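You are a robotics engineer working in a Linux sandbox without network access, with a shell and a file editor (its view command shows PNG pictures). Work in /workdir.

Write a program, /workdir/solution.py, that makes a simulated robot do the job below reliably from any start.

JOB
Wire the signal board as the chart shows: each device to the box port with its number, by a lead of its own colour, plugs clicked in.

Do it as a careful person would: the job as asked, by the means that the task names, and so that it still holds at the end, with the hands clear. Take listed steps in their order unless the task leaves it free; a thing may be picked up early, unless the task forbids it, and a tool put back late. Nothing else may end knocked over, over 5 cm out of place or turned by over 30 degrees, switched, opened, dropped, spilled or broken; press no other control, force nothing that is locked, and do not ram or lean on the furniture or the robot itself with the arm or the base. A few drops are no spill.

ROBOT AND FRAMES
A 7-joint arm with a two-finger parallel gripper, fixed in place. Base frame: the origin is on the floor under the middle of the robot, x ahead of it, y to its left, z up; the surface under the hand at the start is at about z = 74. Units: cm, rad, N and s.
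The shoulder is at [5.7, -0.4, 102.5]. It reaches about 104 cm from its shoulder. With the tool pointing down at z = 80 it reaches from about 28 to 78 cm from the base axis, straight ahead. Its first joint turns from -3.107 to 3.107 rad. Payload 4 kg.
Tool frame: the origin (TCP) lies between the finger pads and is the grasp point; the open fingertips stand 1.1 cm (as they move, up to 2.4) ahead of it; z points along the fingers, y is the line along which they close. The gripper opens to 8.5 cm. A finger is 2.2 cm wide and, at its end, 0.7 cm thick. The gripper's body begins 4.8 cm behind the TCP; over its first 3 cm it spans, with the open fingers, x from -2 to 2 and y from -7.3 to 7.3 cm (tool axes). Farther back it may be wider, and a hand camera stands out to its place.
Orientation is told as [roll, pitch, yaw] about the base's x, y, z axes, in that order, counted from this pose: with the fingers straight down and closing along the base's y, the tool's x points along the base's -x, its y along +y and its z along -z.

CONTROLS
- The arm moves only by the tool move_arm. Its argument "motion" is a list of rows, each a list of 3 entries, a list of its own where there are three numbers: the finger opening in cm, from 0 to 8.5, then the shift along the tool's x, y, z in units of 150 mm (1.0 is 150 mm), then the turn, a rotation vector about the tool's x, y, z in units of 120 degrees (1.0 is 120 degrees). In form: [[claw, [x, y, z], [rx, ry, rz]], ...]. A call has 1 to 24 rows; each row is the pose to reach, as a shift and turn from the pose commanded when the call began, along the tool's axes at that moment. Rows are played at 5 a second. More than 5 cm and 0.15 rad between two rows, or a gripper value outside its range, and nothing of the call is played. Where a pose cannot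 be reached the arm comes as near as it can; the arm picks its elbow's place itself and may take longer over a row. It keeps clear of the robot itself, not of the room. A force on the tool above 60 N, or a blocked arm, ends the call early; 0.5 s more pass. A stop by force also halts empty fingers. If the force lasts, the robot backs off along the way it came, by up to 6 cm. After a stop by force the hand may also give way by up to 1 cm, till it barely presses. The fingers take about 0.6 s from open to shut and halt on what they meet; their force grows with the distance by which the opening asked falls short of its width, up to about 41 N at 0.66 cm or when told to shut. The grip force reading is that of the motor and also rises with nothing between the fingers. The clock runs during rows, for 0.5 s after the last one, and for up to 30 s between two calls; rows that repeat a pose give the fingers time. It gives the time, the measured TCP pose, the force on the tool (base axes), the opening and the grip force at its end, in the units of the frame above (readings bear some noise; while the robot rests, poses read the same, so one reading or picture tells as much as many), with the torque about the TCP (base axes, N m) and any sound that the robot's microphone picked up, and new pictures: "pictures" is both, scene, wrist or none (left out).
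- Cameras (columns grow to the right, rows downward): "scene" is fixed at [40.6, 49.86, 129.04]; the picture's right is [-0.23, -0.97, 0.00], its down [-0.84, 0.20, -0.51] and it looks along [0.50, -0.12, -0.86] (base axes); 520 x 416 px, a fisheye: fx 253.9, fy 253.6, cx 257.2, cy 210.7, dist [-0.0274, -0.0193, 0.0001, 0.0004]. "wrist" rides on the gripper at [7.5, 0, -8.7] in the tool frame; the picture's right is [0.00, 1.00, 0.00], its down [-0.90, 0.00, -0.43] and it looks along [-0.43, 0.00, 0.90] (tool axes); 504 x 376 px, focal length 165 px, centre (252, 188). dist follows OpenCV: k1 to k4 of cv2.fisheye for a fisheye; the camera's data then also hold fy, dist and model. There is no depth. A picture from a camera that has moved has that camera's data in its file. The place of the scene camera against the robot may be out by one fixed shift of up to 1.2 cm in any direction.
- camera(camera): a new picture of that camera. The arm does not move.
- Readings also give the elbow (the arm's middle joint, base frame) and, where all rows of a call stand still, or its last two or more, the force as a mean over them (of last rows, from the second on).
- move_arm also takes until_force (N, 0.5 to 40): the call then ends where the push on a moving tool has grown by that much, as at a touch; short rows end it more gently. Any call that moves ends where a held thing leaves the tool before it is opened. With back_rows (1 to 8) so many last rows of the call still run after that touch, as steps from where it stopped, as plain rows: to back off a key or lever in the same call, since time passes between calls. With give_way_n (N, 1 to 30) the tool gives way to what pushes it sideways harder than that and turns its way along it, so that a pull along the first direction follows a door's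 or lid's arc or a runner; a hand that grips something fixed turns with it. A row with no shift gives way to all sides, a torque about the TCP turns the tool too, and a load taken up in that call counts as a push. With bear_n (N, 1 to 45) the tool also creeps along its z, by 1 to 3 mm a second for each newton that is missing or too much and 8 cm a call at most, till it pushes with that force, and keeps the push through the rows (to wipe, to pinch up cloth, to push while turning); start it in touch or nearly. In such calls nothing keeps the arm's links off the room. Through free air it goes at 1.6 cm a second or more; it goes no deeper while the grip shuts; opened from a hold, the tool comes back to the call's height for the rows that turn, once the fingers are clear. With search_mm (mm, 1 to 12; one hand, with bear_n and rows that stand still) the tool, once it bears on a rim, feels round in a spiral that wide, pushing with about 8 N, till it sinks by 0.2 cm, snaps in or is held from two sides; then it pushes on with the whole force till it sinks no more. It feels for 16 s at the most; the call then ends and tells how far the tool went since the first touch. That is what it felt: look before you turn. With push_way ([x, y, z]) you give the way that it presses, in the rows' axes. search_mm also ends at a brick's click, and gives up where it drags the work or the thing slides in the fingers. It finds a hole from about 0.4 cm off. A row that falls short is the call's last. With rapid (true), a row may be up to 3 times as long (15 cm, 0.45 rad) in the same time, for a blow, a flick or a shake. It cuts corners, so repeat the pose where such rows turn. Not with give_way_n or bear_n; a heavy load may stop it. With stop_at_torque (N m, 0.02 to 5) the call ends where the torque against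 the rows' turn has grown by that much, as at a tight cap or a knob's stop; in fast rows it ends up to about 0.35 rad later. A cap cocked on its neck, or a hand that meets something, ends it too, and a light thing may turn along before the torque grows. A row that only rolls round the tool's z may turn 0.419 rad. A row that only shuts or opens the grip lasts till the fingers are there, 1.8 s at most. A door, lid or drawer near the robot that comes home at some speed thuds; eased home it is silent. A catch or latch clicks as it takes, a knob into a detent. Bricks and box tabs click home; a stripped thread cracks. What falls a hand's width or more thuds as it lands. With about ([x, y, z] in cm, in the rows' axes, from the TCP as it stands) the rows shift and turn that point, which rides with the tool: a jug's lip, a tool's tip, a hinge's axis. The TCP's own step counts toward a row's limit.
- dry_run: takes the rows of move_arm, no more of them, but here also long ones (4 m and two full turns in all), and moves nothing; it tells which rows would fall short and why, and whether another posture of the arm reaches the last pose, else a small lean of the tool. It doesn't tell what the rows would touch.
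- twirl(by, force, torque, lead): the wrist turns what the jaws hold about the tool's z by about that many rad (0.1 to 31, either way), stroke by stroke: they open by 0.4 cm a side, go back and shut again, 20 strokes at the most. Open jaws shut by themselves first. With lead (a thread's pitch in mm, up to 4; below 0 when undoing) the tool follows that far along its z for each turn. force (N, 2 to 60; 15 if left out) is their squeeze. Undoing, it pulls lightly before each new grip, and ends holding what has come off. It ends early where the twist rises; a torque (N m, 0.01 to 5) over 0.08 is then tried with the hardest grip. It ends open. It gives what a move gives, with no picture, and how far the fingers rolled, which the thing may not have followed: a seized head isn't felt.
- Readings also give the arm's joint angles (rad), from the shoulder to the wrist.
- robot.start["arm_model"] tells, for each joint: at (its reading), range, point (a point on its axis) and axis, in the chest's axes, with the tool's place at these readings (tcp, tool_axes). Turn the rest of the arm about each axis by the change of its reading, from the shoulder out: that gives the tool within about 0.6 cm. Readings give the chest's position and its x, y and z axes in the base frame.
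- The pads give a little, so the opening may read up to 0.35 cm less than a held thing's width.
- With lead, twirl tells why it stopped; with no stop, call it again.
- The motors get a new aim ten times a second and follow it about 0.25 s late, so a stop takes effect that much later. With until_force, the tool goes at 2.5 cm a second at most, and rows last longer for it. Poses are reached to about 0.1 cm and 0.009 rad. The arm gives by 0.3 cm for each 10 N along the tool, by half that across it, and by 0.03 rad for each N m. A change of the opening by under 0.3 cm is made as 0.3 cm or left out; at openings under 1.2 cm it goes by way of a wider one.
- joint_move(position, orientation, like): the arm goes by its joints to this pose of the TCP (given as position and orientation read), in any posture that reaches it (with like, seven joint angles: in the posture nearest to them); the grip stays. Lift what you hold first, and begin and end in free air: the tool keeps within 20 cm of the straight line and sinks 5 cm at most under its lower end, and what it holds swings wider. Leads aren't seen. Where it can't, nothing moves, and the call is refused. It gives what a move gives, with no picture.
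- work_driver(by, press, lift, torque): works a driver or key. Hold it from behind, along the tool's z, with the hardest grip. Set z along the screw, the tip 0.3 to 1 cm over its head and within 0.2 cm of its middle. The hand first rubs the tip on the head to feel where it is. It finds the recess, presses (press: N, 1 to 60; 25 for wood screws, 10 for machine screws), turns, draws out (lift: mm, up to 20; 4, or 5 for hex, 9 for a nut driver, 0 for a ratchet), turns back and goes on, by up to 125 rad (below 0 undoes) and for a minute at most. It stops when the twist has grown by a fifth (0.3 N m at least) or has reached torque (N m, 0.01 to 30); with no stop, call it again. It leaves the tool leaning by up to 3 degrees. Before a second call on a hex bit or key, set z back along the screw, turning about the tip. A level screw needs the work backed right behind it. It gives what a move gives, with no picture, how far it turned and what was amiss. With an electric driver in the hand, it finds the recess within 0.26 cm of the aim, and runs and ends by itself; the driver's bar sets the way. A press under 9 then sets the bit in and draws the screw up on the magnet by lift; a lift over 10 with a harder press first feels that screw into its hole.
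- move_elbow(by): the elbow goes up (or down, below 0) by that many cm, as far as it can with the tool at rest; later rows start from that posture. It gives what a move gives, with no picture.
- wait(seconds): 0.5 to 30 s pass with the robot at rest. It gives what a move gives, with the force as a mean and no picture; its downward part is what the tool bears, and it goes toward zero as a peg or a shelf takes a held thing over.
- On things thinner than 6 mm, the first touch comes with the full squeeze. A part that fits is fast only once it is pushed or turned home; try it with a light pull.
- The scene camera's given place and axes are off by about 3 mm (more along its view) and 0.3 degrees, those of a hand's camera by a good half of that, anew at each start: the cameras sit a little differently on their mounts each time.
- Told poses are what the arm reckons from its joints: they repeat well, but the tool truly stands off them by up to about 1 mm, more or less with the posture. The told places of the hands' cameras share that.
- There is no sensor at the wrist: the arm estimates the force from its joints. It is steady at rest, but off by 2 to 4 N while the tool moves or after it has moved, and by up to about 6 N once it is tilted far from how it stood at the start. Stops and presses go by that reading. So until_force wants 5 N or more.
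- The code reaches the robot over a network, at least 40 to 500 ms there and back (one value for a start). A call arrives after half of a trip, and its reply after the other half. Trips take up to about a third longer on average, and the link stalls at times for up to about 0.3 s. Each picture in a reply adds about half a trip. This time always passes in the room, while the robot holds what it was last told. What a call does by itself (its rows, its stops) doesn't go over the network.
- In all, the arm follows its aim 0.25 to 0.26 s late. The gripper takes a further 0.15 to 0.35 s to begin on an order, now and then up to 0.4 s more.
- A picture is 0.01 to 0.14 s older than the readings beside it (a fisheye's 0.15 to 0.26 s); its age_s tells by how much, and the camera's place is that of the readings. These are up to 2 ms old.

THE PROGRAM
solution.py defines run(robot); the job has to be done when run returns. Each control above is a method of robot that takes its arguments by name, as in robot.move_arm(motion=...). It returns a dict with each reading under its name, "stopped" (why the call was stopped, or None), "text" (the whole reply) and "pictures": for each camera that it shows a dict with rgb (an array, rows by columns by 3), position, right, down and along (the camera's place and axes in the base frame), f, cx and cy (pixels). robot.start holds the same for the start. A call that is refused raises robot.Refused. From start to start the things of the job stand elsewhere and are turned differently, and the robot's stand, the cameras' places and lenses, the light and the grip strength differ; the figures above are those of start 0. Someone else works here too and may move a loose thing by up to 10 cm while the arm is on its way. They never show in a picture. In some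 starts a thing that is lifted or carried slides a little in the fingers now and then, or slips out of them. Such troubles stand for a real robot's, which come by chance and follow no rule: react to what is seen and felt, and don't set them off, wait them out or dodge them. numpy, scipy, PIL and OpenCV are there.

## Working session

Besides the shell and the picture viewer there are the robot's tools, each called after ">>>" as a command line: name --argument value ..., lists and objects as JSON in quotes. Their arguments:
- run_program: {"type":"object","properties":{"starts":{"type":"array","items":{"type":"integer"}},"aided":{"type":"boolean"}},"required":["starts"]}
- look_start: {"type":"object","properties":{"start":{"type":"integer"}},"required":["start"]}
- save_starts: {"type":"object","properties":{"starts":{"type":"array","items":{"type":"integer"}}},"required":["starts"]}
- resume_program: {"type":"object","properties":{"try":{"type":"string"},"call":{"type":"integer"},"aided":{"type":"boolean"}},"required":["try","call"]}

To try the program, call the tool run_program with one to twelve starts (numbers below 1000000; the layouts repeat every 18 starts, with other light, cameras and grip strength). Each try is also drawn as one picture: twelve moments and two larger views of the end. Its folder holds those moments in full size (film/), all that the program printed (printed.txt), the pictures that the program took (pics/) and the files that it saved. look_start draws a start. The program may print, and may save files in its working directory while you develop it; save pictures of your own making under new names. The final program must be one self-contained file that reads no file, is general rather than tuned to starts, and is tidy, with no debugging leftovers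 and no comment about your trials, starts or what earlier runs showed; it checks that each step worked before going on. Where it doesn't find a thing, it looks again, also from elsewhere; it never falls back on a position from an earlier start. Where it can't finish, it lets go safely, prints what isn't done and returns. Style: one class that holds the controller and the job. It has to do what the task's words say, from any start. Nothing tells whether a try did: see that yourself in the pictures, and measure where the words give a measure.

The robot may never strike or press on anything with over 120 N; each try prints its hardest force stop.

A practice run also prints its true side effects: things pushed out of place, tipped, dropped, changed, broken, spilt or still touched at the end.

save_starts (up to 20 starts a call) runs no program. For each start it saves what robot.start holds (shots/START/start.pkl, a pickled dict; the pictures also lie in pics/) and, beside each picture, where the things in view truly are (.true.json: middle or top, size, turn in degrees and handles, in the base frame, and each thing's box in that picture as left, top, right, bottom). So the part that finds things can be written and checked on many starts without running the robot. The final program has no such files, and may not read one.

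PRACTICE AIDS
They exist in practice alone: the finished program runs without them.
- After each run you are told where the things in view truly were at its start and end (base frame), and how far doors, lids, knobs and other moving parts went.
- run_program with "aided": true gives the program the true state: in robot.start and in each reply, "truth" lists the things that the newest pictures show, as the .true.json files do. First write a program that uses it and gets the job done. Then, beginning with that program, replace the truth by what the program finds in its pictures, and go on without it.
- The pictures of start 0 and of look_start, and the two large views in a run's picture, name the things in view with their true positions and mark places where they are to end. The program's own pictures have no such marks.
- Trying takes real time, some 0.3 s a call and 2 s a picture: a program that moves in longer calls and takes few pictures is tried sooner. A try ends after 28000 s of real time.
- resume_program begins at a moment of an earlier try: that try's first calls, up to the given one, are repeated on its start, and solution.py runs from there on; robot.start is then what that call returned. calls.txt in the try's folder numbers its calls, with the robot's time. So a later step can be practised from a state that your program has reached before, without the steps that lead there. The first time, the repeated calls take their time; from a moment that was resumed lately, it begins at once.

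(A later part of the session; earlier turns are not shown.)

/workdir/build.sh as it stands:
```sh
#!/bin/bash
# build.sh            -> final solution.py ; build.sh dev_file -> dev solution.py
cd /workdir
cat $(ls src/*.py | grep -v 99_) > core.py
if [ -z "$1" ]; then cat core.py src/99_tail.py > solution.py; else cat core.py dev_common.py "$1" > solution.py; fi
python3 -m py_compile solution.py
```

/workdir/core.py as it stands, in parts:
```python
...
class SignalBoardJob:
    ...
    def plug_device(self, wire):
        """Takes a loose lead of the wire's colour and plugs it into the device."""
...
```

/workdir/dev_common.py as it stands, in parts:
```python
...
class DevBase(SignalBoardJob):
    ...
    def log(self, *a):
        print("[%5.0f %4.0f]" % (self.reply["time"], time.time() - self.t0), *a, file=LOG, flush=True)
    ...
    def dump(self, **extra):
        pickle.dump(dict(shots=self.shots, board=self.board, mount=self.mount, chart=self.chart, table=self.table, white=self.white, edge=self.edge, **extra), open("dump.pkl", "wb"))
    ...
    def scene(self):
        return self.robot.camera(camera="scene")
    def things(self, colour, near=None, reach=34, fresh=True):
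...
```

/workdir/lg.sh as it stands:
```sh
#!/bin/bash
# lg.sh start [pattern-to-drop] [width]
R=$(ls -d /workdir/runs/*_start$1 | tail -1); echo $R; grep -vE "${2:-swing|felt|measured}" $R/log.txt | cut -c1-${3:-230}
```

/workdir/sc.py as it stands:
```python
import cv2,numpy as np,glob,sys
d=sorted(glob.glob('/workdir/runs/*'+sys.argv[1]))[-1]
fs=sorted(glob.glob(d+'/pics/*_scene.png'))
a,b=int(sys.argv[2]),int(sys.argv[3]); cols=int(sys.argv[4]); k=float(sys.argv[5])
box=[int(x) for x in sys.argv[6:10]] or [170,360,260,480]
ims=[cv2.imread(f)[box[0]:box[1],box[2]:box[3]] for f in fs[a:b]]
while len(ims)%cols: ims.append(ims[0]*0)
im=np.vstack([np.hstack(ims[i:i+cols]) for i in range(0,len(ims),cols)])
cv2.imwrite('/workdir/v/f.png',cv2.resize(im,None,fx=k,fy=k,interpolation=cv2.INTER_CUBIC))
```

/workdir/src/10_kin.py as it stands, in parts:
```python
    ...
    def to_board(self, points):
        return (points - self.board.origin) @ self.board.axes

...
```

```bash
cd /workdir; ./lg.sh 1 "swing|felt|measured|CHECK|closing|insertion|chosen|elbow" 170 | cut -c13- | grep -vE "^ grip|set down" | head -70
```

```text
s/024_start1
 survey [51.2  16.97 78.07] 18
 hanging | L(-12 17 19) P(-13.3 16.5 2.6 t1) P(-12.0 7.8 29.6 t82) #14
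 hold [ 0.05 -0.01  0.13  0.01 -0.83] 0.93 | P(-0.1 12.2 8.6 t40) #15
 PECKS ('device', 1) -0.13 [0.01, -0.01, -0.01, -0.02, 0.0, -0.02, -0.01, -0.01, -0.72] [0.5 0. ] #15
 PUSH False -0.81/8 -0.86/18 -0.87/19 -0.96/18 -0.98/18 -1.23/15 -1.24/21 -1.46/18 -1.55/23 -1.75/23 [0.14 0.25] [-0.05 -0.28] #15
 TROUBLE the plug did not click in #15
 hanging | L(-16 12 21) P(-16.2 13.6 4.8 t4) P(-12.0 8.1 29.2 t43) #19
 hold [ 0.08  0.    0.53  0.02 -0.1 ] 0.8 | P(-0.1 12.8 8.5 t1) #20
 PECKS ('device', 1) -0.14 [-0.01, -0.44] [-0.25  0.  ] #20
 PUSH True -0.52/7 -0.72/15 -1.10/12 [0.04 0.3 ] [0.02 0.13] #20
 FREE END [-11.9  15.6] [-5.1  18.93  2.17] [-154.68  -44.68] True | L(-3 18 11) P(-5.4 18.8 1.9 t48) P(0.0 12.5 5.5 t1) #22
 play failed: [41.59 39.69 86.88] [ 1.02  1.25  0.36  0.47 -0.07  2.05  1.7 ] ['out of reach, approached as far as the arm can: row 24 (row 24: joint 6 at its
 hold [-0.02  0.01  0.21 -0.1  -0.06] 0.86 | P(9.1 16.7 8.6 t3) #23
 PECKS ('port', 0) -0.03 [-0.01, -0.51] [-0.25  0.  ] #23
 PUSH True -0.53/7 -0.67/14 -1.15/13 [0.03 0.25] [0.   0.13] #23
 hanging | L(2 19 12) P(0.0 12.5 5.5 t1) L(-10 15 21) #27
 hold [-0.02  0.    0.38 -0.14 -0.22] 0.76 |  #28
 PECKS ('device', 3) -0.07 [-0.47] [0. 0.] #28
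 PUSH True -0.51/8 -0.71/16 -1.11/12 [0.04 0.16] [0. 0.] #28
 FREE END [-11.9  15.2] [-10.12  14.75   2.27] [179.68 -50.28] True | L(2 19 12) P(0.0 12.5 5.5 t1) L(-1 12 11) #30
 hold [-0.2   0.01 -1.53 -0.2  -2.77] 0.69 | L(7 8 10) #31
 pecks 2.31 [0.77, 0.76, 1.0, 0.8, 0.83, 0.96, 0.9, 0.67, 0.93, 0.8, 0.71, 1.03, 0.94, 0.89, 0.8, 0.72, 0.73, 1.07, 1.06, 0.84, 1.08] #31
 TROUBLE the pin did not find the socket #31
 FREE END [-9.94  8.31] [-7.48  7.96  1.66] [129.82 -31.83] True | L(2 19 12) P(0.0 12.5 5.5 t1) P(1.4 29.2 0.7 t90) L(-2 9 9) #33
 hold [ 0.33  0.06 -0.28  0.24 -1.02] 0.75 | L(7 8 10) #34
 PECKS ('port', 1) -0.3 [-0.01, -0.0, 0.0, 0.0, -0.02, 0.02, 0.01, 0.02, -0.35] [0.5 0. ] #34
 PUSH True -0.45/7 -0.62/13 -1.12/12 [ 0.04 -0.16] [ 0.   -0.25] #34
 TROUBLE the fingers met something beside the plug #38
 hanging |  #40
 hold [-0.08  0.04 -1.2   0.   -2.64] 0.76 |  #41
 pecks -0.04 [0.06, 0.02, -0.02, 0.1, -0.05, -0.03, 0.04, 0.05, 0.1, 0.0, -0.02, -0.03, 0.08, -0.02, 0.0, 0.05, -0.06, 0.05, 0.1, 0.01, -0.07] #41
 TROUBLE the pin did not find the socket #41
 hanging |  #45
 hold [-0.02  0.01 -1.14 -0.06 -2.26] 0.85 |  #46
 PECKS ('device', 0) -0.51 [-0.82] [0. 0.] #46
 PUSH False -0.99/7 -1.19/4 -1.39/25 -1.45/26 -1.42/25 -1.44/24 -1.43/25 -1.47/26 -1.46/27 -1.50/27 [0.03 0.01] [0. 0.] #46
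 TROUBLE the plug did not click in #46
 hanging |  #50
 hold [ 0.05  0.04 -0.39  0.12 -1.29] 0.93 |  #51
 PECKS ('device', 0) -0.5 [0.12, 0.1, 0.1, 0.09, 0.08, 0.1, 0.08, -0.74] [-0.5  0. ] #51
 PUSH False -0.76/11 -0.83/16 -0.99/18 -1.52/9 -1.52/20 -1.52/22 -1.52/22 -1.52/23 -1.52/23 -1.53/26 [ 0.32 -0.05] [ 0.28 -0.05] #51
 TROUBLE the plug did not click in #51
```

```bash
cd /workdir; cat > d_t.py <<'E'
class Dev(DevBase):
    on = False
    def play(self, poses, opening=None, **o):
        ok = super().play(poses, opening, **o)
        if self.on: self.log(len(poses), self.to_board(self.position), self.things("blue", self.position, 34, fresh=False).replace("L(-1 35 0) P(-2.8 25.3 0.7 t90) P(0.6 25.5 0.7 t90)", ""))
        return ok
    def trace(self, *a):
        if a[0] == "hanging": self.on = True; self.scene()
        if a[0] == "hold": self.scene()
        if a[0] == "PUSH": self.scene()
def run(robot):
    j = Dev(robot, "/workdir/runs/024_start0/ck_w0.pkl")
    try:
        j.plug_device(j.wires[0]); j.scene()
    except Exception:
        j.log(traceback.format_exc())
    j.dump()
E
./build.sh d_t.py; grep CHECK runs/024_start0/log.txt | head -1
```

```text
[   53   50] CHECKPOINT w0 call 26
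```

>>> resume_program --try "024_start0" --call 26 --aided true

```text
start 0: the program ran to its end; ended at 101 s after 29 calls; force stops 0; side effects: none; picture: runs/025_start0/film.png
truly, at the start (base frame, cm): yellow lead middle [69.1, 34.3, 74.3]; yellow plug middle [68.3, 24.2, 74.8], turned 111.0 degrees; yellow plug middle [71.7, 24.6, 74.8], turned 153.0 degrees; blue lead middle [43.0, 41.1, 74.3]; blue plug middle [38.2, 32.3, 74.8], turned 28.0 degrees; blue plug middle [41.4, 31.2, 74.8], turned 133.0 degrees; yellow lead middle [71.3, 43.4, 74.5]; yellow plug middle [70.0, 33.3, 74.8], turned -7.0 degrees; yellow plug middle [73.7, 33.5, 74.8], turned 5.0 degrees; blue lead middle [49.6, 42.2, 74.3]; blue plug middle [48.5, 32.2, 74.8], turned 50.0 degrees; blue plug middle [51.8, 32.4, 74.8], turned 155.0 degrees; red lead middle [40.3, 2.4, 74.3]; red plug middle [37.0, 12.0, 74.8], turned -144.0 degrees; red plug middle [40.4, 12.5, 74.8], turned -17.0 degrees; blue lead middle [70.0, -22.1, 74.3]
truly, at the end (base frame, cm): yellow lead middle [69.1, 34.3, 74.3]; yellow plug middle [68.3, 24.2, 74.8], turned 111.0 degrees; yellow plug middle [71.7, 24.6, 74.8], turned 153.0 degrees; blue lead middle [45.1, 26.7, 81.1]; blue plug middle [32.1, 25.7, 74.1], turned 165.0 degrees; blue plug middle [51.2, 19.6, 79.6], turned -100.0 degrees; yellow lead middle [71.3, 43.4, 74.5]; yellow plug middle [70.0, 33.3, 74.8], turned -7.0 degrees; yellow plug middle [73.7, 33.5, 74.8], turned 5.0 degrees; blue lead middle [49.8, 42.2, 74.3]; blue plug middle [48.5, 32.3, 74.8], turned 97.0 degrees; blue plug middle [51.8, 32.4, 74.8], turned 149.0 degrees; red lead middle [40.3, 2.4, 74.3]; red plug middle [37.0, 12.0, 74.8],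 turned -144.0 degrees; red plug middle [40.4, 12.5, 74.8], turned -17.0 degrees; blue lead middle [70.0, -22.1, 74.3]
```

```bash
cd /workdir; ./lg.sh 0 x 150; python3 sc.py start0 0 4 4 1.6 170 380 260 480
```

```text
/workdir/runs/025_start0
[   81   24] 14 [-0.5  10.91  6.49] L(-7 19 9) P(-19.0 18.8 -0.1 t51) P(-0.1 12.8 8.6 t1) L(-1 35 0) P(-2.7 25.4 0.7 t90) P(0.6 25.5 0.7 t90)
[   83   28] 4 [-1.98 10.54  5.17] L(-7 20 8) P(-19.0 18.8 -0.2 t49) P(-1.5 12.4 7.2 t1) L(-1 35 0) P(-2.7 25.4 0.7 t90) P(0.6 25.5 0.7 t90)
[   85   30] 11 [-1.96 10.56  4.49] L(-7 20 8) P(-19.1 18.8 -0.2 t51) P(-1.5 12.4 6.6 t1) L(-1 35 0) P(-2.7 25.4 0.7 t90) P(0.6 25.5 0.7 t90)
[   86   31] 3 [-0.6  10.54  4.72] L(-6 19 8) P(-19.1 18.8 -0.1 t53) P(-0.1 12.4 6.8 t1) L(-1 35 0) P(-2.7 25.4 0.7 t90) P(0.6 25.5 0.7 t90)
[   88   33] 11 [-0.55 10.5   4.46] L(-6 19 8) P(-19.1 18.8 -0.1 t53) P(-0.1 12.4 6.6 t1) L(-1 35 0) P(-2.7 25.4 0.7 t90) P(0.6 25.5 0.7 t90)
[   90   34] 2 [-0.53 10.86  4.72] L(-6 20 8) P(-19.1 18.8 -0.1 t53) P(0.0 12.7 6.8 t1) L(-1 35 0) P(-2.7 25.4 0.7 t90) P(0.6 25.5 0.7 t90)
[   92   37] 11 [-0.45 10.87  4.18] L(-6 20 7) P(-19.1 18.8 -0.1 t54) P(0.0 12.7 6.3 t1) L(-1 35 0) P(-2.7 25.4 0.7 t90) P(0.6 25.5 0.7 t90)
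[   93   39] 3 [-0.44 10.87  4.  ] L(-6 20 7) P(-19.1 18.8 -0.1 t54) P(0.0 12.7 6.1 t1) L(-1 35 0) P(-2.7 25.4 0.7 t90) P(0.6 25.5 0.7 t90)
[   94   40] 4 [-0.49 10.82  3.8 ] L(-6 20 7) P(-19.1 18.8 -0.1 t55) P(0.0 12.7 5.9 t1) L(-1 35 0) P(-2.7 25.4 0.7 t90) P(0.6 25.5 0.7 t90)
[   96   42] 3 [-0.49 10.81  3.36] L(-6 20 7) P(-19.1 18.8 0.0 t56) P(0.0 12.7 5.5 t0) L(-1 35 0) P(-2.7 25.4 0.7 t90) P(0.6 25.5 0.7 t90)
[   97   44] 2 [-0.44 10.86  3.42] L(-6 20 7) P(-19.1 18.8 0.0 t56) P(0.0 12.7 5.5 t1) L(-1 35 0) P(-2.7 25.4 0.7 t90) P(0.6 25.5 0.7 t90)
[   98   45] 3 [-0.47 11.04  3.49] L(-6 20 7) P(-19.1 18.8 0.0 t56) P(0.0 12.7 5.5 t1) L(-1 35 0) P(-2.7 25.4 0.7 t90) P(0.6 25.5 0.7 t90)
[  100   46] 6 [-2.53  3.52 10.1 ] L(-6 20 7) P(-19.1 18.8 0.0 t56) P(0.0 12.7 5.5 t1) P(-2.7 25.4 0.7 t90) P(0.6 25.5 0.7 t90)
```

View /workdir/v/f.png

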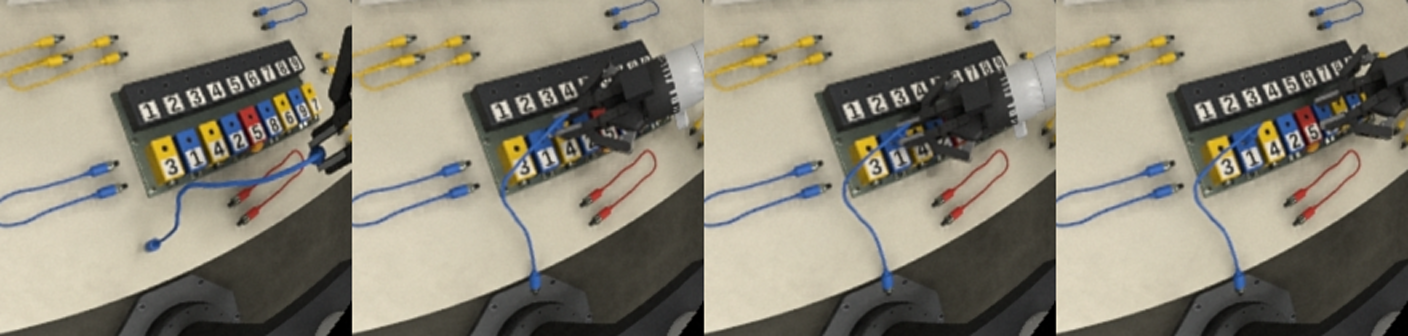

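```bash
cd /workdir; wc -l src/*.py; cat src/00_head.py src/10_kin.py src/20_motion.py
```

```text
  179 src/00_head.py
  169 src/10_kin.py
  164 src/20_motion.py
   59 src/30_pictures.py
  163 src/40_board.py
  200 src/50_plugs.py
  166 src/60_grasp.py
  162 src/70_insert.py
  142 src/80_job.py
 1404 total
"""Wires the signal board: each device to the box port with its number.

Lengths are in cm, angles in rad, forces in N.  The board's frame has its origin
in the socket of the middle device, u towards the box, v to the left and w up.
"""
from types import SimpleNamespace as Record

import cv2
import numpy as np
from scipy.optimize import least_squares, linear_sum_assignment
from scipy.spatial.transform import Rotation

UP = np.array([0.0, 0.0, 1.0])
DOWN_AXES = np.diag([1.0, -1.0, -1.0])      # fingers down, camera on the far side
TOLD_AXES = np.diag([-1.0, 1.0, -1.0])      # the pose that orientations are told from

# The board, in its own frame.
SLOTS = 9
PITCH = 4.2
BOARD_HEIGHT = 4.0
PORT_U = 9.1
PORT_LABEL_U = 5.9
DEVICE_LABEL_U = -2.8
LABEL_SIZE = 2.7
DEVICE_SPAN = (-4.35, 1.6, 1.6)             # from u, to u, half width
BOX_SPAN = (4.25, 10.85, 19.0)
PLATE_SPAN = (-5.9, 11.2, 20.3)

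# The chart, which leans back on its stand.
CHART_SIZE = (42.0, 29.7)
CHART_LEAN = np.radians(30)
CHART_TILES = (3.85, 9.5, 19.6)             # from, to along its slope, half width

# A plug along its axis, from the middle of its coloured barrel.
PLUG_RADIUS = 0.8
TIP = 3.1
PIN_LENGTH = 1.0
TAIL = -2.25
BARREL = ((-1.15, 0.8), (1.15, 0.8))        # both rims of each part: place, radius
BOOT = ((TAIL, 0.3), (-1.15, 0.55))
NUT = ((1.15, 0.78), (2.1, 0.78))
PIN = ((2.1, 0.41), (TIP, 0.41))
CABLE_LENGTH = 30.0
COLOURS = ("yellow", "blue", "red")

# The hand, in the tool frame.
FINGER_END = 2.4
FINGER_HALF_WIDTH = 1.1
BITE = 0.62                                 # how far the fingers reach below a lying plug's axis
GRIP_PLACE = -0.4                           # where along the plug the pads pinch it
PADS = 32
READY = 2.9                                 # opening that fits between the plugs of a pair


class Trouble(Exception):
    """A step did not work out; the message says which."""


def unit(v):
    v = np.asarray(v, float)
    return v / np.maximum(np.linalg.norm(v, axis=-1, keepdims=True), 1e-9)


def length(v):
    return np.linalg.norm(v, axis=-1)


def wrap(angle):
    return (angle + np.pi) % (2 * np.pi) - np.pi


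def level(heading):
    """The level unit vector with this heading."""
    return np.stack([np.cos(heading), np.sin(heading), np.zeros_like(heading)], -1)


def heading_of(v):
    return np.arctan2(v[..., 1], v[..., 0])


def grid(*choices):
    """All combinations of the choices, one array for each."""
    return [a.ravel() for a in np.meshgrid(*choices, indexing="ij")]


def ramp(x, low, high):
    return np.clip((x - low) / (high - low), 0.0, 1.0)


def turn(vector):
    return Rotation.from_rotvec(vector).as_matrix()


def turn_between(start, end):
    """The rotation vector, in base axes, that takes one set of axes to another."""
    return Rotation.from_matrix(end @ np.swapaxes(start, -1, -2)).as_rotvec()


def attitude(angles):
    """Tool axes from [heading of the camera's side, lean of the fingers towards it, roll]."""
    angles = np.asarray(angles, float) * [1, -1, 1]
    flat = Rotation.from_euler("ZYX", angles.reshape(-1, 3)).as_matrix() @ DOWN_AXES
    return flat.reshape(angles.shape[:-1] + (3, 3))


def angles_of(axes):
    return Rotation.from_matrix(axes @ DOWN_AXES).as_euler("ZYX") * [1, -1, 1]


def axes_from(z, x):
    """Tool axes with this z, and x as near to the given one as it can be."""
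    z = unit(z)
    x = unit(x - z * np.dot(x, z))
    return np.column_stack([x, np.cross(z, x), z])


def segment_distance(points, a, b):
    share = np.clip((points - a) @ (b - a) / max(np.dot(b - a, b - a), 1e-9), 0, 1)
    return length(points - a - share[..., None] * (b - a))


def box_distance(points, low, high):
    out = np.maximum(np.asarray(low) - points, points - np.asarray(high))
    return length(np.maximum(out, 0)) + np.minimum(out.max(-1), 0)


def sample(image, pixels):
    """Interpolated values of an image at an array of (column, row) positions."""
    flat = np.asarray(pixels, np.float32).reshape(-1, 2)
    count = len(flat)
    flat = np.concatenate([flat, np.zeros((-count % 1024, 2), np.float32)]).reshape(-1, 1024, 2)
    values = cv2.remap(image, flat, None, cv2.INTER_LINEAR, borderMode=cv2.BORDER_CONSTANT)
    return values.reshape((-1,) + image.shape[2:])[:count].reshape(pixels.shape[:-1] + image.shape[2:])


def correlate(image, pattern, floor):
    """Normalised correlation that stays near zero where the image varies by less than the floor."""
    pattern = (pattern - pattern.mean()) / (pattern.std() * pattern.size)
    window = np.full(pattern.shape, 1 / pattern.size, np.float32)
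    mean, square = (cv2.matchTemplate(i, window, cv2.TM_CCORR) for i in (image, image * image))
    spread = np.sqrt(np.maximum(square - mean * mean, 0) + floor ** 2)
    return cv2.matchTemplate(image, pattern.astype(np.float32), cv2.TM_CCORR) / spread


def peak(score):
    """Row and column of the highest value, to a fraction (None at the border), and that value."""
    row, column = np.unravel_index(np.argmax(score), score.shape)
    top = score[row, column]
    if not (0 < row < score.shape[0] - 1 and 0 < column < score.shape[1] - 1):
        return None, top
    before = np.array([score[row - 1, column], score[row, column - 1]])
    after = np.array([score[row + 1, column], score[row, column + 1]])
    return np.array([row, column]) + (after - before) / (2 * (2 * top - before - after) + 1e-9), top


class SignalBoardJob:
    """The arm's controller and the wiring job."""

    def __init__(self, robot):
        self.robot = robot
        self.board = None
        self.chart = None
        self.table = 74.0
        self.edge = -np.inf
        self.white = np.ones(3, np.float32)
        self.wires = []
        self.sweep = 1
        self.seated = set()
        self.loose = []
        self.stale = []
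        self.held = None
        self.ground = self.clutter = None
        self.clicked = False
        self.note(robot.start)
        self.aim = (self.position, self.axes)
        self.opening = min(8.5, robot.start["grip_width"])
        self.read_arm_model(robot.start)
        self.read_camera_mount(robot.start["pictures"]["wrist"])

    # ------------------------------------------------------------ kinematics

    def read_arm_model(self, start):
        model = start["arm_model"]
        chest, origin = np.array(start["chest axes"]).T, np.array(start["chest position"])
        axis = unit(model["axis"]) @ chest.T
        cross = np.array([np.cross(np.eye(3), a) for a in axis])
        low, high = np.array(model["range"]).T
        self.arm = Record(
            zero=np.array(model["at"]), low=low, high=high, axis=axis,
            cross=cross, cross2=cross @ cross,
            point=np.array(model["point"]) @ chest.T + origin,
            tcp=chest @ model["tcp"] + origin, axes=chest @ np.array(model["tool_axes"]).T)

    def forward(self, joints):
        """TCP, tool axes, joint points and joint axes for each row of joint angles."""
        arm, count = self.arm, len(joints)
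        change = joints - arm.zero
        steps = (np.eye(3) + np.sin(change)[..., None, None] * arm.cross
                 + (1 - np.cos(change))[..., None, None] * arm.cross2)
        rotation, shift = np.tile(np.eye(3), (count, 1, 1)), np.zeros((count, 3))
        points, axes = np.zeros((count, 7, 3)), np.zeros((count, 7, 3))
        for i in range(7):
            points[:, i] = rotation @ arm.point[i] + shift
            axes[:, i] = rotation @ arm.axis[i]
            rotation = rotation @ steps[:, i]
            shift = points[:, i] - rotation @ arm.point[i]
        return rotation @ arm.tcp + shift, rotation @ arm.axes, points, axes

    def approach_joints(self, joints, positions, axes, rounds, margin=0.02, relax=0.0):
        """Least-motion steps towards the poses, as the arm makes them; gives joints and misses."""
        low, high = self.arm.low + margin, self.arm.high - margin
        for done in range(rounds + 1):
            tcp, tool, points, joint_axes = self.forward(joints)
            error = np.hstack([(positions - tcp) / 30, turn_between(tool, axes)])
            miss = length(error)
            if done == rounds:
                return joints, miss
            error *= np.minimum(1, 0.4 / np.maximum(miss, 1e-9))[:, None]
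            swing = np.cross(joint_axes, tcp[:, None] - points) / 30
            jacobian = np.concatenate([swing, joint_axes], 2).transpose(0, 2, 1)
            wish = np.zeros_like(joints)
            if done < rounds - 4:
                wish[:, 2] = -relax * joints[:, 2]
            free = np.ones_like(joints)
            for _ in range(2):
                usable = jacobian * free[:, None]
                rest = error - (usable @ wish[..., None])[..., 0]
                gram = usable @ usable.transpose(0, 2, 1) + 1e-3 * np.eye(6)
                step = wish * free + (usable.transpose(0, 2, 1) @ np.linalg.solve(gram, rest[..., None]))[..., 0]
                blocked = ((joints + step < low) | (joints + step > high)) & (free > 0)
                if not blocked.any():
                    break
                free[blocked] = 0
            joints = np.clip(joints + step, low, high)

    def postures(self, positions, axes):
        """Elbow-up joint angles for each pose, and how awkward they are (inf: out of reach)."""
        away = positions - self.arm.point[0]
        azimuth = np.arctan2(away[:, 1], away[:, 0])
        seeds = np.tile([0.0, 0.7, 0.0, 1.3, 0.0, 1.1, 0.0], (len(positions), 1))
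        seeds[:, 0] = azimuth
        seeds[:, 6] = np.clip(wrap(angles_of(axes)[:, 0] - azimuth), -2.6, 2.6)
        joints, miss = self.approach_joints(seeds, positions, axes, 26, margin=0.1, relax=0.3)
        return joints, np.where(miss < 0.003, self.awkwardness(joints), np.inf)

    def awkwardness(self, joints):
        """Grows near joint limits, with a straight wrist or elbow, and with the elbow aside."""
        room = np.minimum(joints - self.arm.low, self.arm.high - joints)
        return (ramp(room, 0.4, 0.0).sum(-1) + 2 * ramp(np.abs(joints[..., 5]), 0.45, 0.1)
                + 1.5 * ramp(joints[..., 3], 0.55, 0.15) + 0.5 * joints[..., 2] ** 2)

    def follow(self, joints, positions, axes):
        """Joint angles along paths (path, step, ...) and whether the arm can keep to each."""
        joints = np.array(np.broadcast_to(joints, (len(positions), 7)))
        track, sound = [], np.ones(len(positions), bool)
        for step in range(positions.shape[1]):
            after, miss = self.approach_joints(joints, positions[:, step], axes[:, step], 3)
            sound &= (miss < 0.006) & (np.abs(after - joints).max(1) < 0.9)
            track.append(after)
            joints = after
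        return np.stack(track, 1), sound

    # ------------------------------------------------------------- clearance

    @staticmethod
    def hand_balls(opening):
        """Balls (x, y, z, radius) that fill the hand; the first PADS of them are the finger pads."""
        half, pads, rest = opening / 2, [], []
        end = FINGER_END - 1.3 * (opening / 8.5) ** 3
        for side in (-1, 1):
            for x in (-0.8, 0.0, 0.8):
                for z, radius in ((0.33, 0.35), (1.1, 0.42), (2.0, 0.46), (3.0, 0.5)):
                    pads.append((x * (1.1 - radius) / 0.8, side * (half + radius), end - z, radius))
            pads += [(x, side * (half + y), end, 0) for x in (-FINGER_HALF_WIDTH, FINGER_HALF_WIDTH) for y in (0, 0.6)]
            knuckle = 5.3 + 0.17 * half
            for x in (-0.6, 0.6):
                rest.append((x, side * (half + 0.7), end - 4.5, 0.8))
                for share in (0.0, 0.33, 0.67, 1.0):
                    y = half + 2.3 + share * (knuckle - half - 2.3)
                    rest.append((x, side * y, end - 5.1 - 4.4 * share, 0.85))
            rest += [(x, side * (0.5 * half + 0.8), z, 0.8) for x in (-1.1, 1.1) for z in (-4.0, -5.8)]
            rest += [(0, side * 2.4, -8.8, 2.1), (0, side * 0.8, -7.0, 2.0)]
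            rest += [(-4.6, side * 0.8, z, 1.35) for z in (-10.1, -12.0)]
            rest += [(6.9, side * y, -16.0, 1.8) for y in (1.0, 3.0)]
        rest += [(0, 0, z, 3.9) for z in (-13.0, -16.5, -20.0, -24.0)]
        rest += [(0, 0, -30.0, 5.2), (8.7, 0, -10.5, 1.95), (5.5, 0, -12.2, 1.0)]
        return np.array(pads + rest)

    def hand_at(self, positions, axes, opening, with_plug=True):
        balls = self.hand_balls(opening)
        if self.held is not None and with_plug:
            balls = np.vstack([balls] + [[*(self.held.centre + s * self.held.way), 0.5] for s in (1.5, TIP - 0.5)])
        return positions[..., None, :] + balls[:, :3] @ np.swapaxes(axes, -1, -2), balls[:, 3]

    def to_board(self, points):
        return (points - self.board.origin) @ self.board.axes

    def from_board(self, points):
        return self.board.origin + np.asarray(points, float) @ self.board.axes.T

    def fixture_gap(self, points):
        """Distance to the board, the plugs in it, the chart and the benches next door."""
        if self.board is None:
            return points[..., 2] - self.table - 10
        local = self.to_board(points)
        gap = np.maximum(64 - np.abs(local[..., 1]), local[..., 2] - 12)
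        row = (DEVICE_SPAN[0], DEVICE_SPAN[1], PITCH * (SLOTS - 1) / 2 + DEVICE_SPAN[2])
        fittings = (DEVICE_SPAN[0] - 1.4, DEVICE_SPAN[0], row[2])
        for (near, far, half), top in ((row, 0), (BOX_SPAN, 0), (fittings, -0.7), (PLATE_SPAN, -3.4)):
            gap = np.minimum(gap, box_distance(local, (near, -half, -9), (far, half, top)))
        for socket in self.seated:
            u, v, _ = self.socket_local(socket)
            aside = np.hypot(local[..., 0] - u, local[..., 1] - v)
            for top, radius in ((2.6, PLUG_RADIUS), (3.9, 0.5)):
                gap = np.minimum(gap, np.hypot(aside, np.maximum(local[..., 2] - top, 0)) - radius)
        if self.chart is not None:
            on_chart = (points - self.chart.origin) @ self.chart.axes
            gap = np.minimum(gap, box_distance(on_chart, self.chart.low, self.chart.high))
        return gap

    def arm_gap(self, joints):
        """Least distance of the forearm from the table and the fixtures."""
        points = self.forward(joints.reshape(-1, 7))[2]
        shares = np.linspace(0, 1, 4)[:, None]
        forearm = points[:, None, 3] * (1 - shares) + points[:, None, 5] * shares
        gap = np.minimum(self.fixture_gap(forearm), forearm[..., 2] - self.table - 4)
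        return (gap.min(1) - 5.5).reshape(joints.shape[:-1])

    def tangle(self, points, radii):
        """How deep balls reach into the space that the plugged leads take up."""
        depth = np.zeros(points.shape[:-1])
        for centre, reach in self.arches():
            depth = np.maximum(depth, radii + reach - length(points - centre))
        return depth

    def arches(self):
        """Balls along the likely course of each plugged lead."""
        balls = []
        for wire in self.wires:
            if wire.device in self.seated:
                start = self.socket_point(wire.device)
                span = (self.socket_point(wire.port) - start) * (wire.port in self.seated)
                height = 0.85 * np.sqrt(CABLE_LENGTH ** 2 - span @ span) / 2 if span.any() else 3.0
                for angle in np.linspace(0.15, np.pi - 0.15, 13):
                    rise = np.sin(angle)
                    balls.append((start + span * (1 - np.cos(angle)) / 2 + (3.5 + height * rise) * UP, 0.6 + 1.6 * rise))
        return balls

    # ---------------------------------------------------------------- motion

    def note(self, reply):
        self.reply = reply
        self.clicked |= "snap" in str(reply.get("heard"))
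        self.position = np.array(reply["position"], float)
        self.axes = Rotation.from_euler("xyz", reply["orientation"]).as_matrix() @ TOLD_AXES
        self.joints = np.array(reply["joint angles"], float)

    def play(self, poses, opening=None, **options):
        """Plays poses as rows; False where the arm was stopped or fell short."""
        if opening is not None:
            self.opening = opening
        for first in range(0, len(poses), 24):
            position, axes = self.aim
            chunk = poses[first:first + 24]
            rows = [[float(self.opening), (axes.T @ (p - position) / 15).tolist(),
                     (axes.T @ turn_between(axes, a) / np.radians(120)).tolist()] for p, a in chunk]
            self.note(self.robot.move_arm(motion=rows, **options))
            if self.reply["stopped"] or "out of reach" in self.reply["text"]:
                self.aim = (self.position, self.axes)
                return False
            self.aim = chunk[-1]
        return True

    def line(self, position, axes=None, step=3.0, start=None):
        """Poses along a straight line from the commanded pose."""
        from_position, from_axes = self.aim if start is None else start
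        vector = np.zeros(3) if axes is None else turn_between(from_axes, axes)
        count = int(max(1, np.ceil(length(position - from_position) / step), np.ceil(length(vector) / 0.13)))
        return [(from_position + (position - from_position) * k / count, turn(vector * k / count) @ from_axes)
                for k in range(1, count + 1)]

    def glide(self, position, axes=None, step=3.0, rest=0, **options):
        poses = self.line(position, axes, step)
        return self.play(poses + poses[-1:] * rest, **options)

    def grip(self, opening):
        self.play([self.aim] * 3, opening=opening)
        return self.reply["grip_width"]

    def station(self, position, axes):
        """A pose as [x, y, z, heading, lean, roll], its heading unwound as the last joint needs it."""
        angles = angles_of(axes)
        away = position - self.arm.point[0]
        azimuth = np.arctan2(away[1], away[0])
        angles[0] = azimuth + wrap(angles[0] - azimuth)
        return np.concatenate([position, angles])

    def here(self):
        station = self.station(*self.aim)
        azimuth = np.arctan2(station[1] - self.arm.point[0, 1], station[0] - self.arm.point[0, 0])
        station[3] += 2 * np.pi * np.round((azimuth + self.joints[6] - station[3]) / (2 * np.pi))
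        return station

    @staticmethod
    def spread(stations, count=None, step=4.5):
        """Evenly timed stations along a chain of them, at the speed that rows allow."""
        stations = np.array(stations)
        legs = np.diff(stations, axis=0)
        rows = np.maximum(length(legs[:, :3]) / step, (length(legs[:, 3:5]) + np.abs(legs[:, 5])) / 0.14) + 1e-6
        if count is None:
            rows = np.ceil(rows - 1e-3) + 1e-6
            count = max(1, int(rows.sum()))
        clock = np.concatenate([[0], np.cumsum(rows)])
        times = np.linspace(0, clock[-1], count + 1)[1:]
        return np.column_stack([np.interp(times, clock, column) for column in stations.T]), clock[-1]

    def rate_routes(self, chains, joints, count=28):
        """Cost of each chain of stations (inf: not possible) and the joint angles at its end."""
        spread = [self.spread(chain, count) for chain in chains]
        stations = np.array([s for s, _ in spread])
        axes = attitude(stations[..., 3:])
        track, sound = self.follow(joints, stations[..., :3], axes)
        cost = np.full(len(chains), np.inf)
        if sound.any():
            points, radii = self.hand_at(stations[sound, :, :3], axes[sound], min(self.opening, READY))
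            gap = (np.minimum(self.fixture_gap(points), points[..., 2] - self.table - 0.5) - radii).min(2)
            allowed = np.minimum(1.5, np.minimum(gap[:, :1], gap[:, -1:]) - 0.3)
            clear = (gap > np.maximum(allowed, 0)).all(1) & (self.arm_gap(track[sound]) > 1).all(1)
            rows = np.array([r for _, r in spread])[sound]
            brush = self.tangle(points, radii).max(2).mean(1) * rows
            awkward = self.awkwardness(track[sound])
            cost[sound] = np.where(clear, rows + 3 * brush + 4 * awkward.max(1) + 6 * awkward[:, -1], np.inf)
        return cost, track[:, -1]

    def raised(self, station, height, pull, upright):
        """The station at that height, drawn towards the robot and stood more upright."""
        out = station.copy()
        out[2] = max(station[2], self.table + height)
        out[:2] -= pull * unit(station[:2] - self.arm.point[0, :2])
        out[4:] *= 1 - upright
        return out

    def routes(self, start, goal):
        """Chains of stations that lead from start to goal, directly or over the top."""
        chains = [[start, goal]]
        for height in (12, 20, 28):
            for pull in (0, 10, 20):
                for upright in (0, 1):
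                    ends = [self.raised(s, height, pull * ramp(length(s[:2]), 40, 60), upright) for s in (start, goal)]
                    chains.append([start, ends[0], ends[1], goal])
                    chains.append([start, (ends[0] + ends[1]) / 2, goal])
        return chains

    def play_stations(self, chain, rest=0):
        """Plays a chain of stations; with a plug in hand, smoothed so that its lead does not swing."""
        if self.held is None:
            parts = [self.spread(chain)[0]]
        else:
            stations = np.vstack([chain[0], self.spread(chain, step=3.5)[0]])
            cuts = np.linspace(0, len(stations) - 1, int(np.ceil((len(stations) - 1) / 19)) + 1).astype(int)
            parts = [sum(stations[np.clip(np.arange(a + 1, b + 5) - lag, a, b)] for lag in range(5)) / 5
                     for a, b in zip(cuts, cuts[1:])]
        parts[-1] = np.vstack([parts[-1]] + [parts[-1][-1:]] * rest)
        return all(self.play(list(zip(part[:, :3], attitude(part[:, 3:])))) for part in parts)

    def swing(self, position, axes, joints):
        """A joint move in free air to a pose in the given posture."""
        orientation = Rotation.from_matrix(axes @ TOLD_AXES).as_euler("xyz")
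        try:
            self.note(self.robot.joint_move(position=position.tolist(), orientation=orientation.tolist(),
                                            like=joints.tolist()))
        except self.robot.Refused:
            return False
        self.aim = (self.position, self.axes)
        return not self.reply["stopped"]

    def raise_elbow(self):
        try:
            self.note(self.robot.move_elbow(by=30))
        except self.robot.Refused:
            return
        self.aim = (self.position, self.axes)

    def take_route(self, plan, rest=1):
        """Plays the best of the chains that plan(here) offers; False if none is possible."""
        for attempt in range(2):
            chains, extra = plan(self.here())
            cost, ends = self.rate_routes(chains, self.joints)
            best = int(np.argmin(cost + extra))
            drifted = attempt == 0 and abs(self.joints[2]) > 0.5 and abs(ends[best, 2]) > 0.8
            if np.isfinite(cost[best]) and not drifted:
                if self.play_stations(chains[best], rest):
                    return True
                if self.reply["stopped"]:
                    raise Trouble("the hand was stopped on its way: " + self.reply["stopped"])
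            self.raise_elbow()
        return False

    def travel(self, position, axes, rest=1):
        """Moves the hand through free air to a pose; False if there is no way."""
        return self.take_route(lambda here: (self.routes(here, self.station(position, axes)), 0), rest)

    def take_ready_posture(self):
        """Brings the arm, from any posture, to the elbow-up one with the camera on the far side."""
        for position in (np.array([42.0, 0.5 * self.position[1], self.table + 32]), self.position + 4 * UP):
            for heading in (0.0, np.sign(self.joints[6]) * 1.5):
                axes = attitude([heading, 0.2, 0])
                joints, awkward = self.postures(position[None], axes[None])
                if np.isfinite(awkward[0]) and self.swing(position, axes, joints[0]):
                    return
        self.raise_elbow()
```

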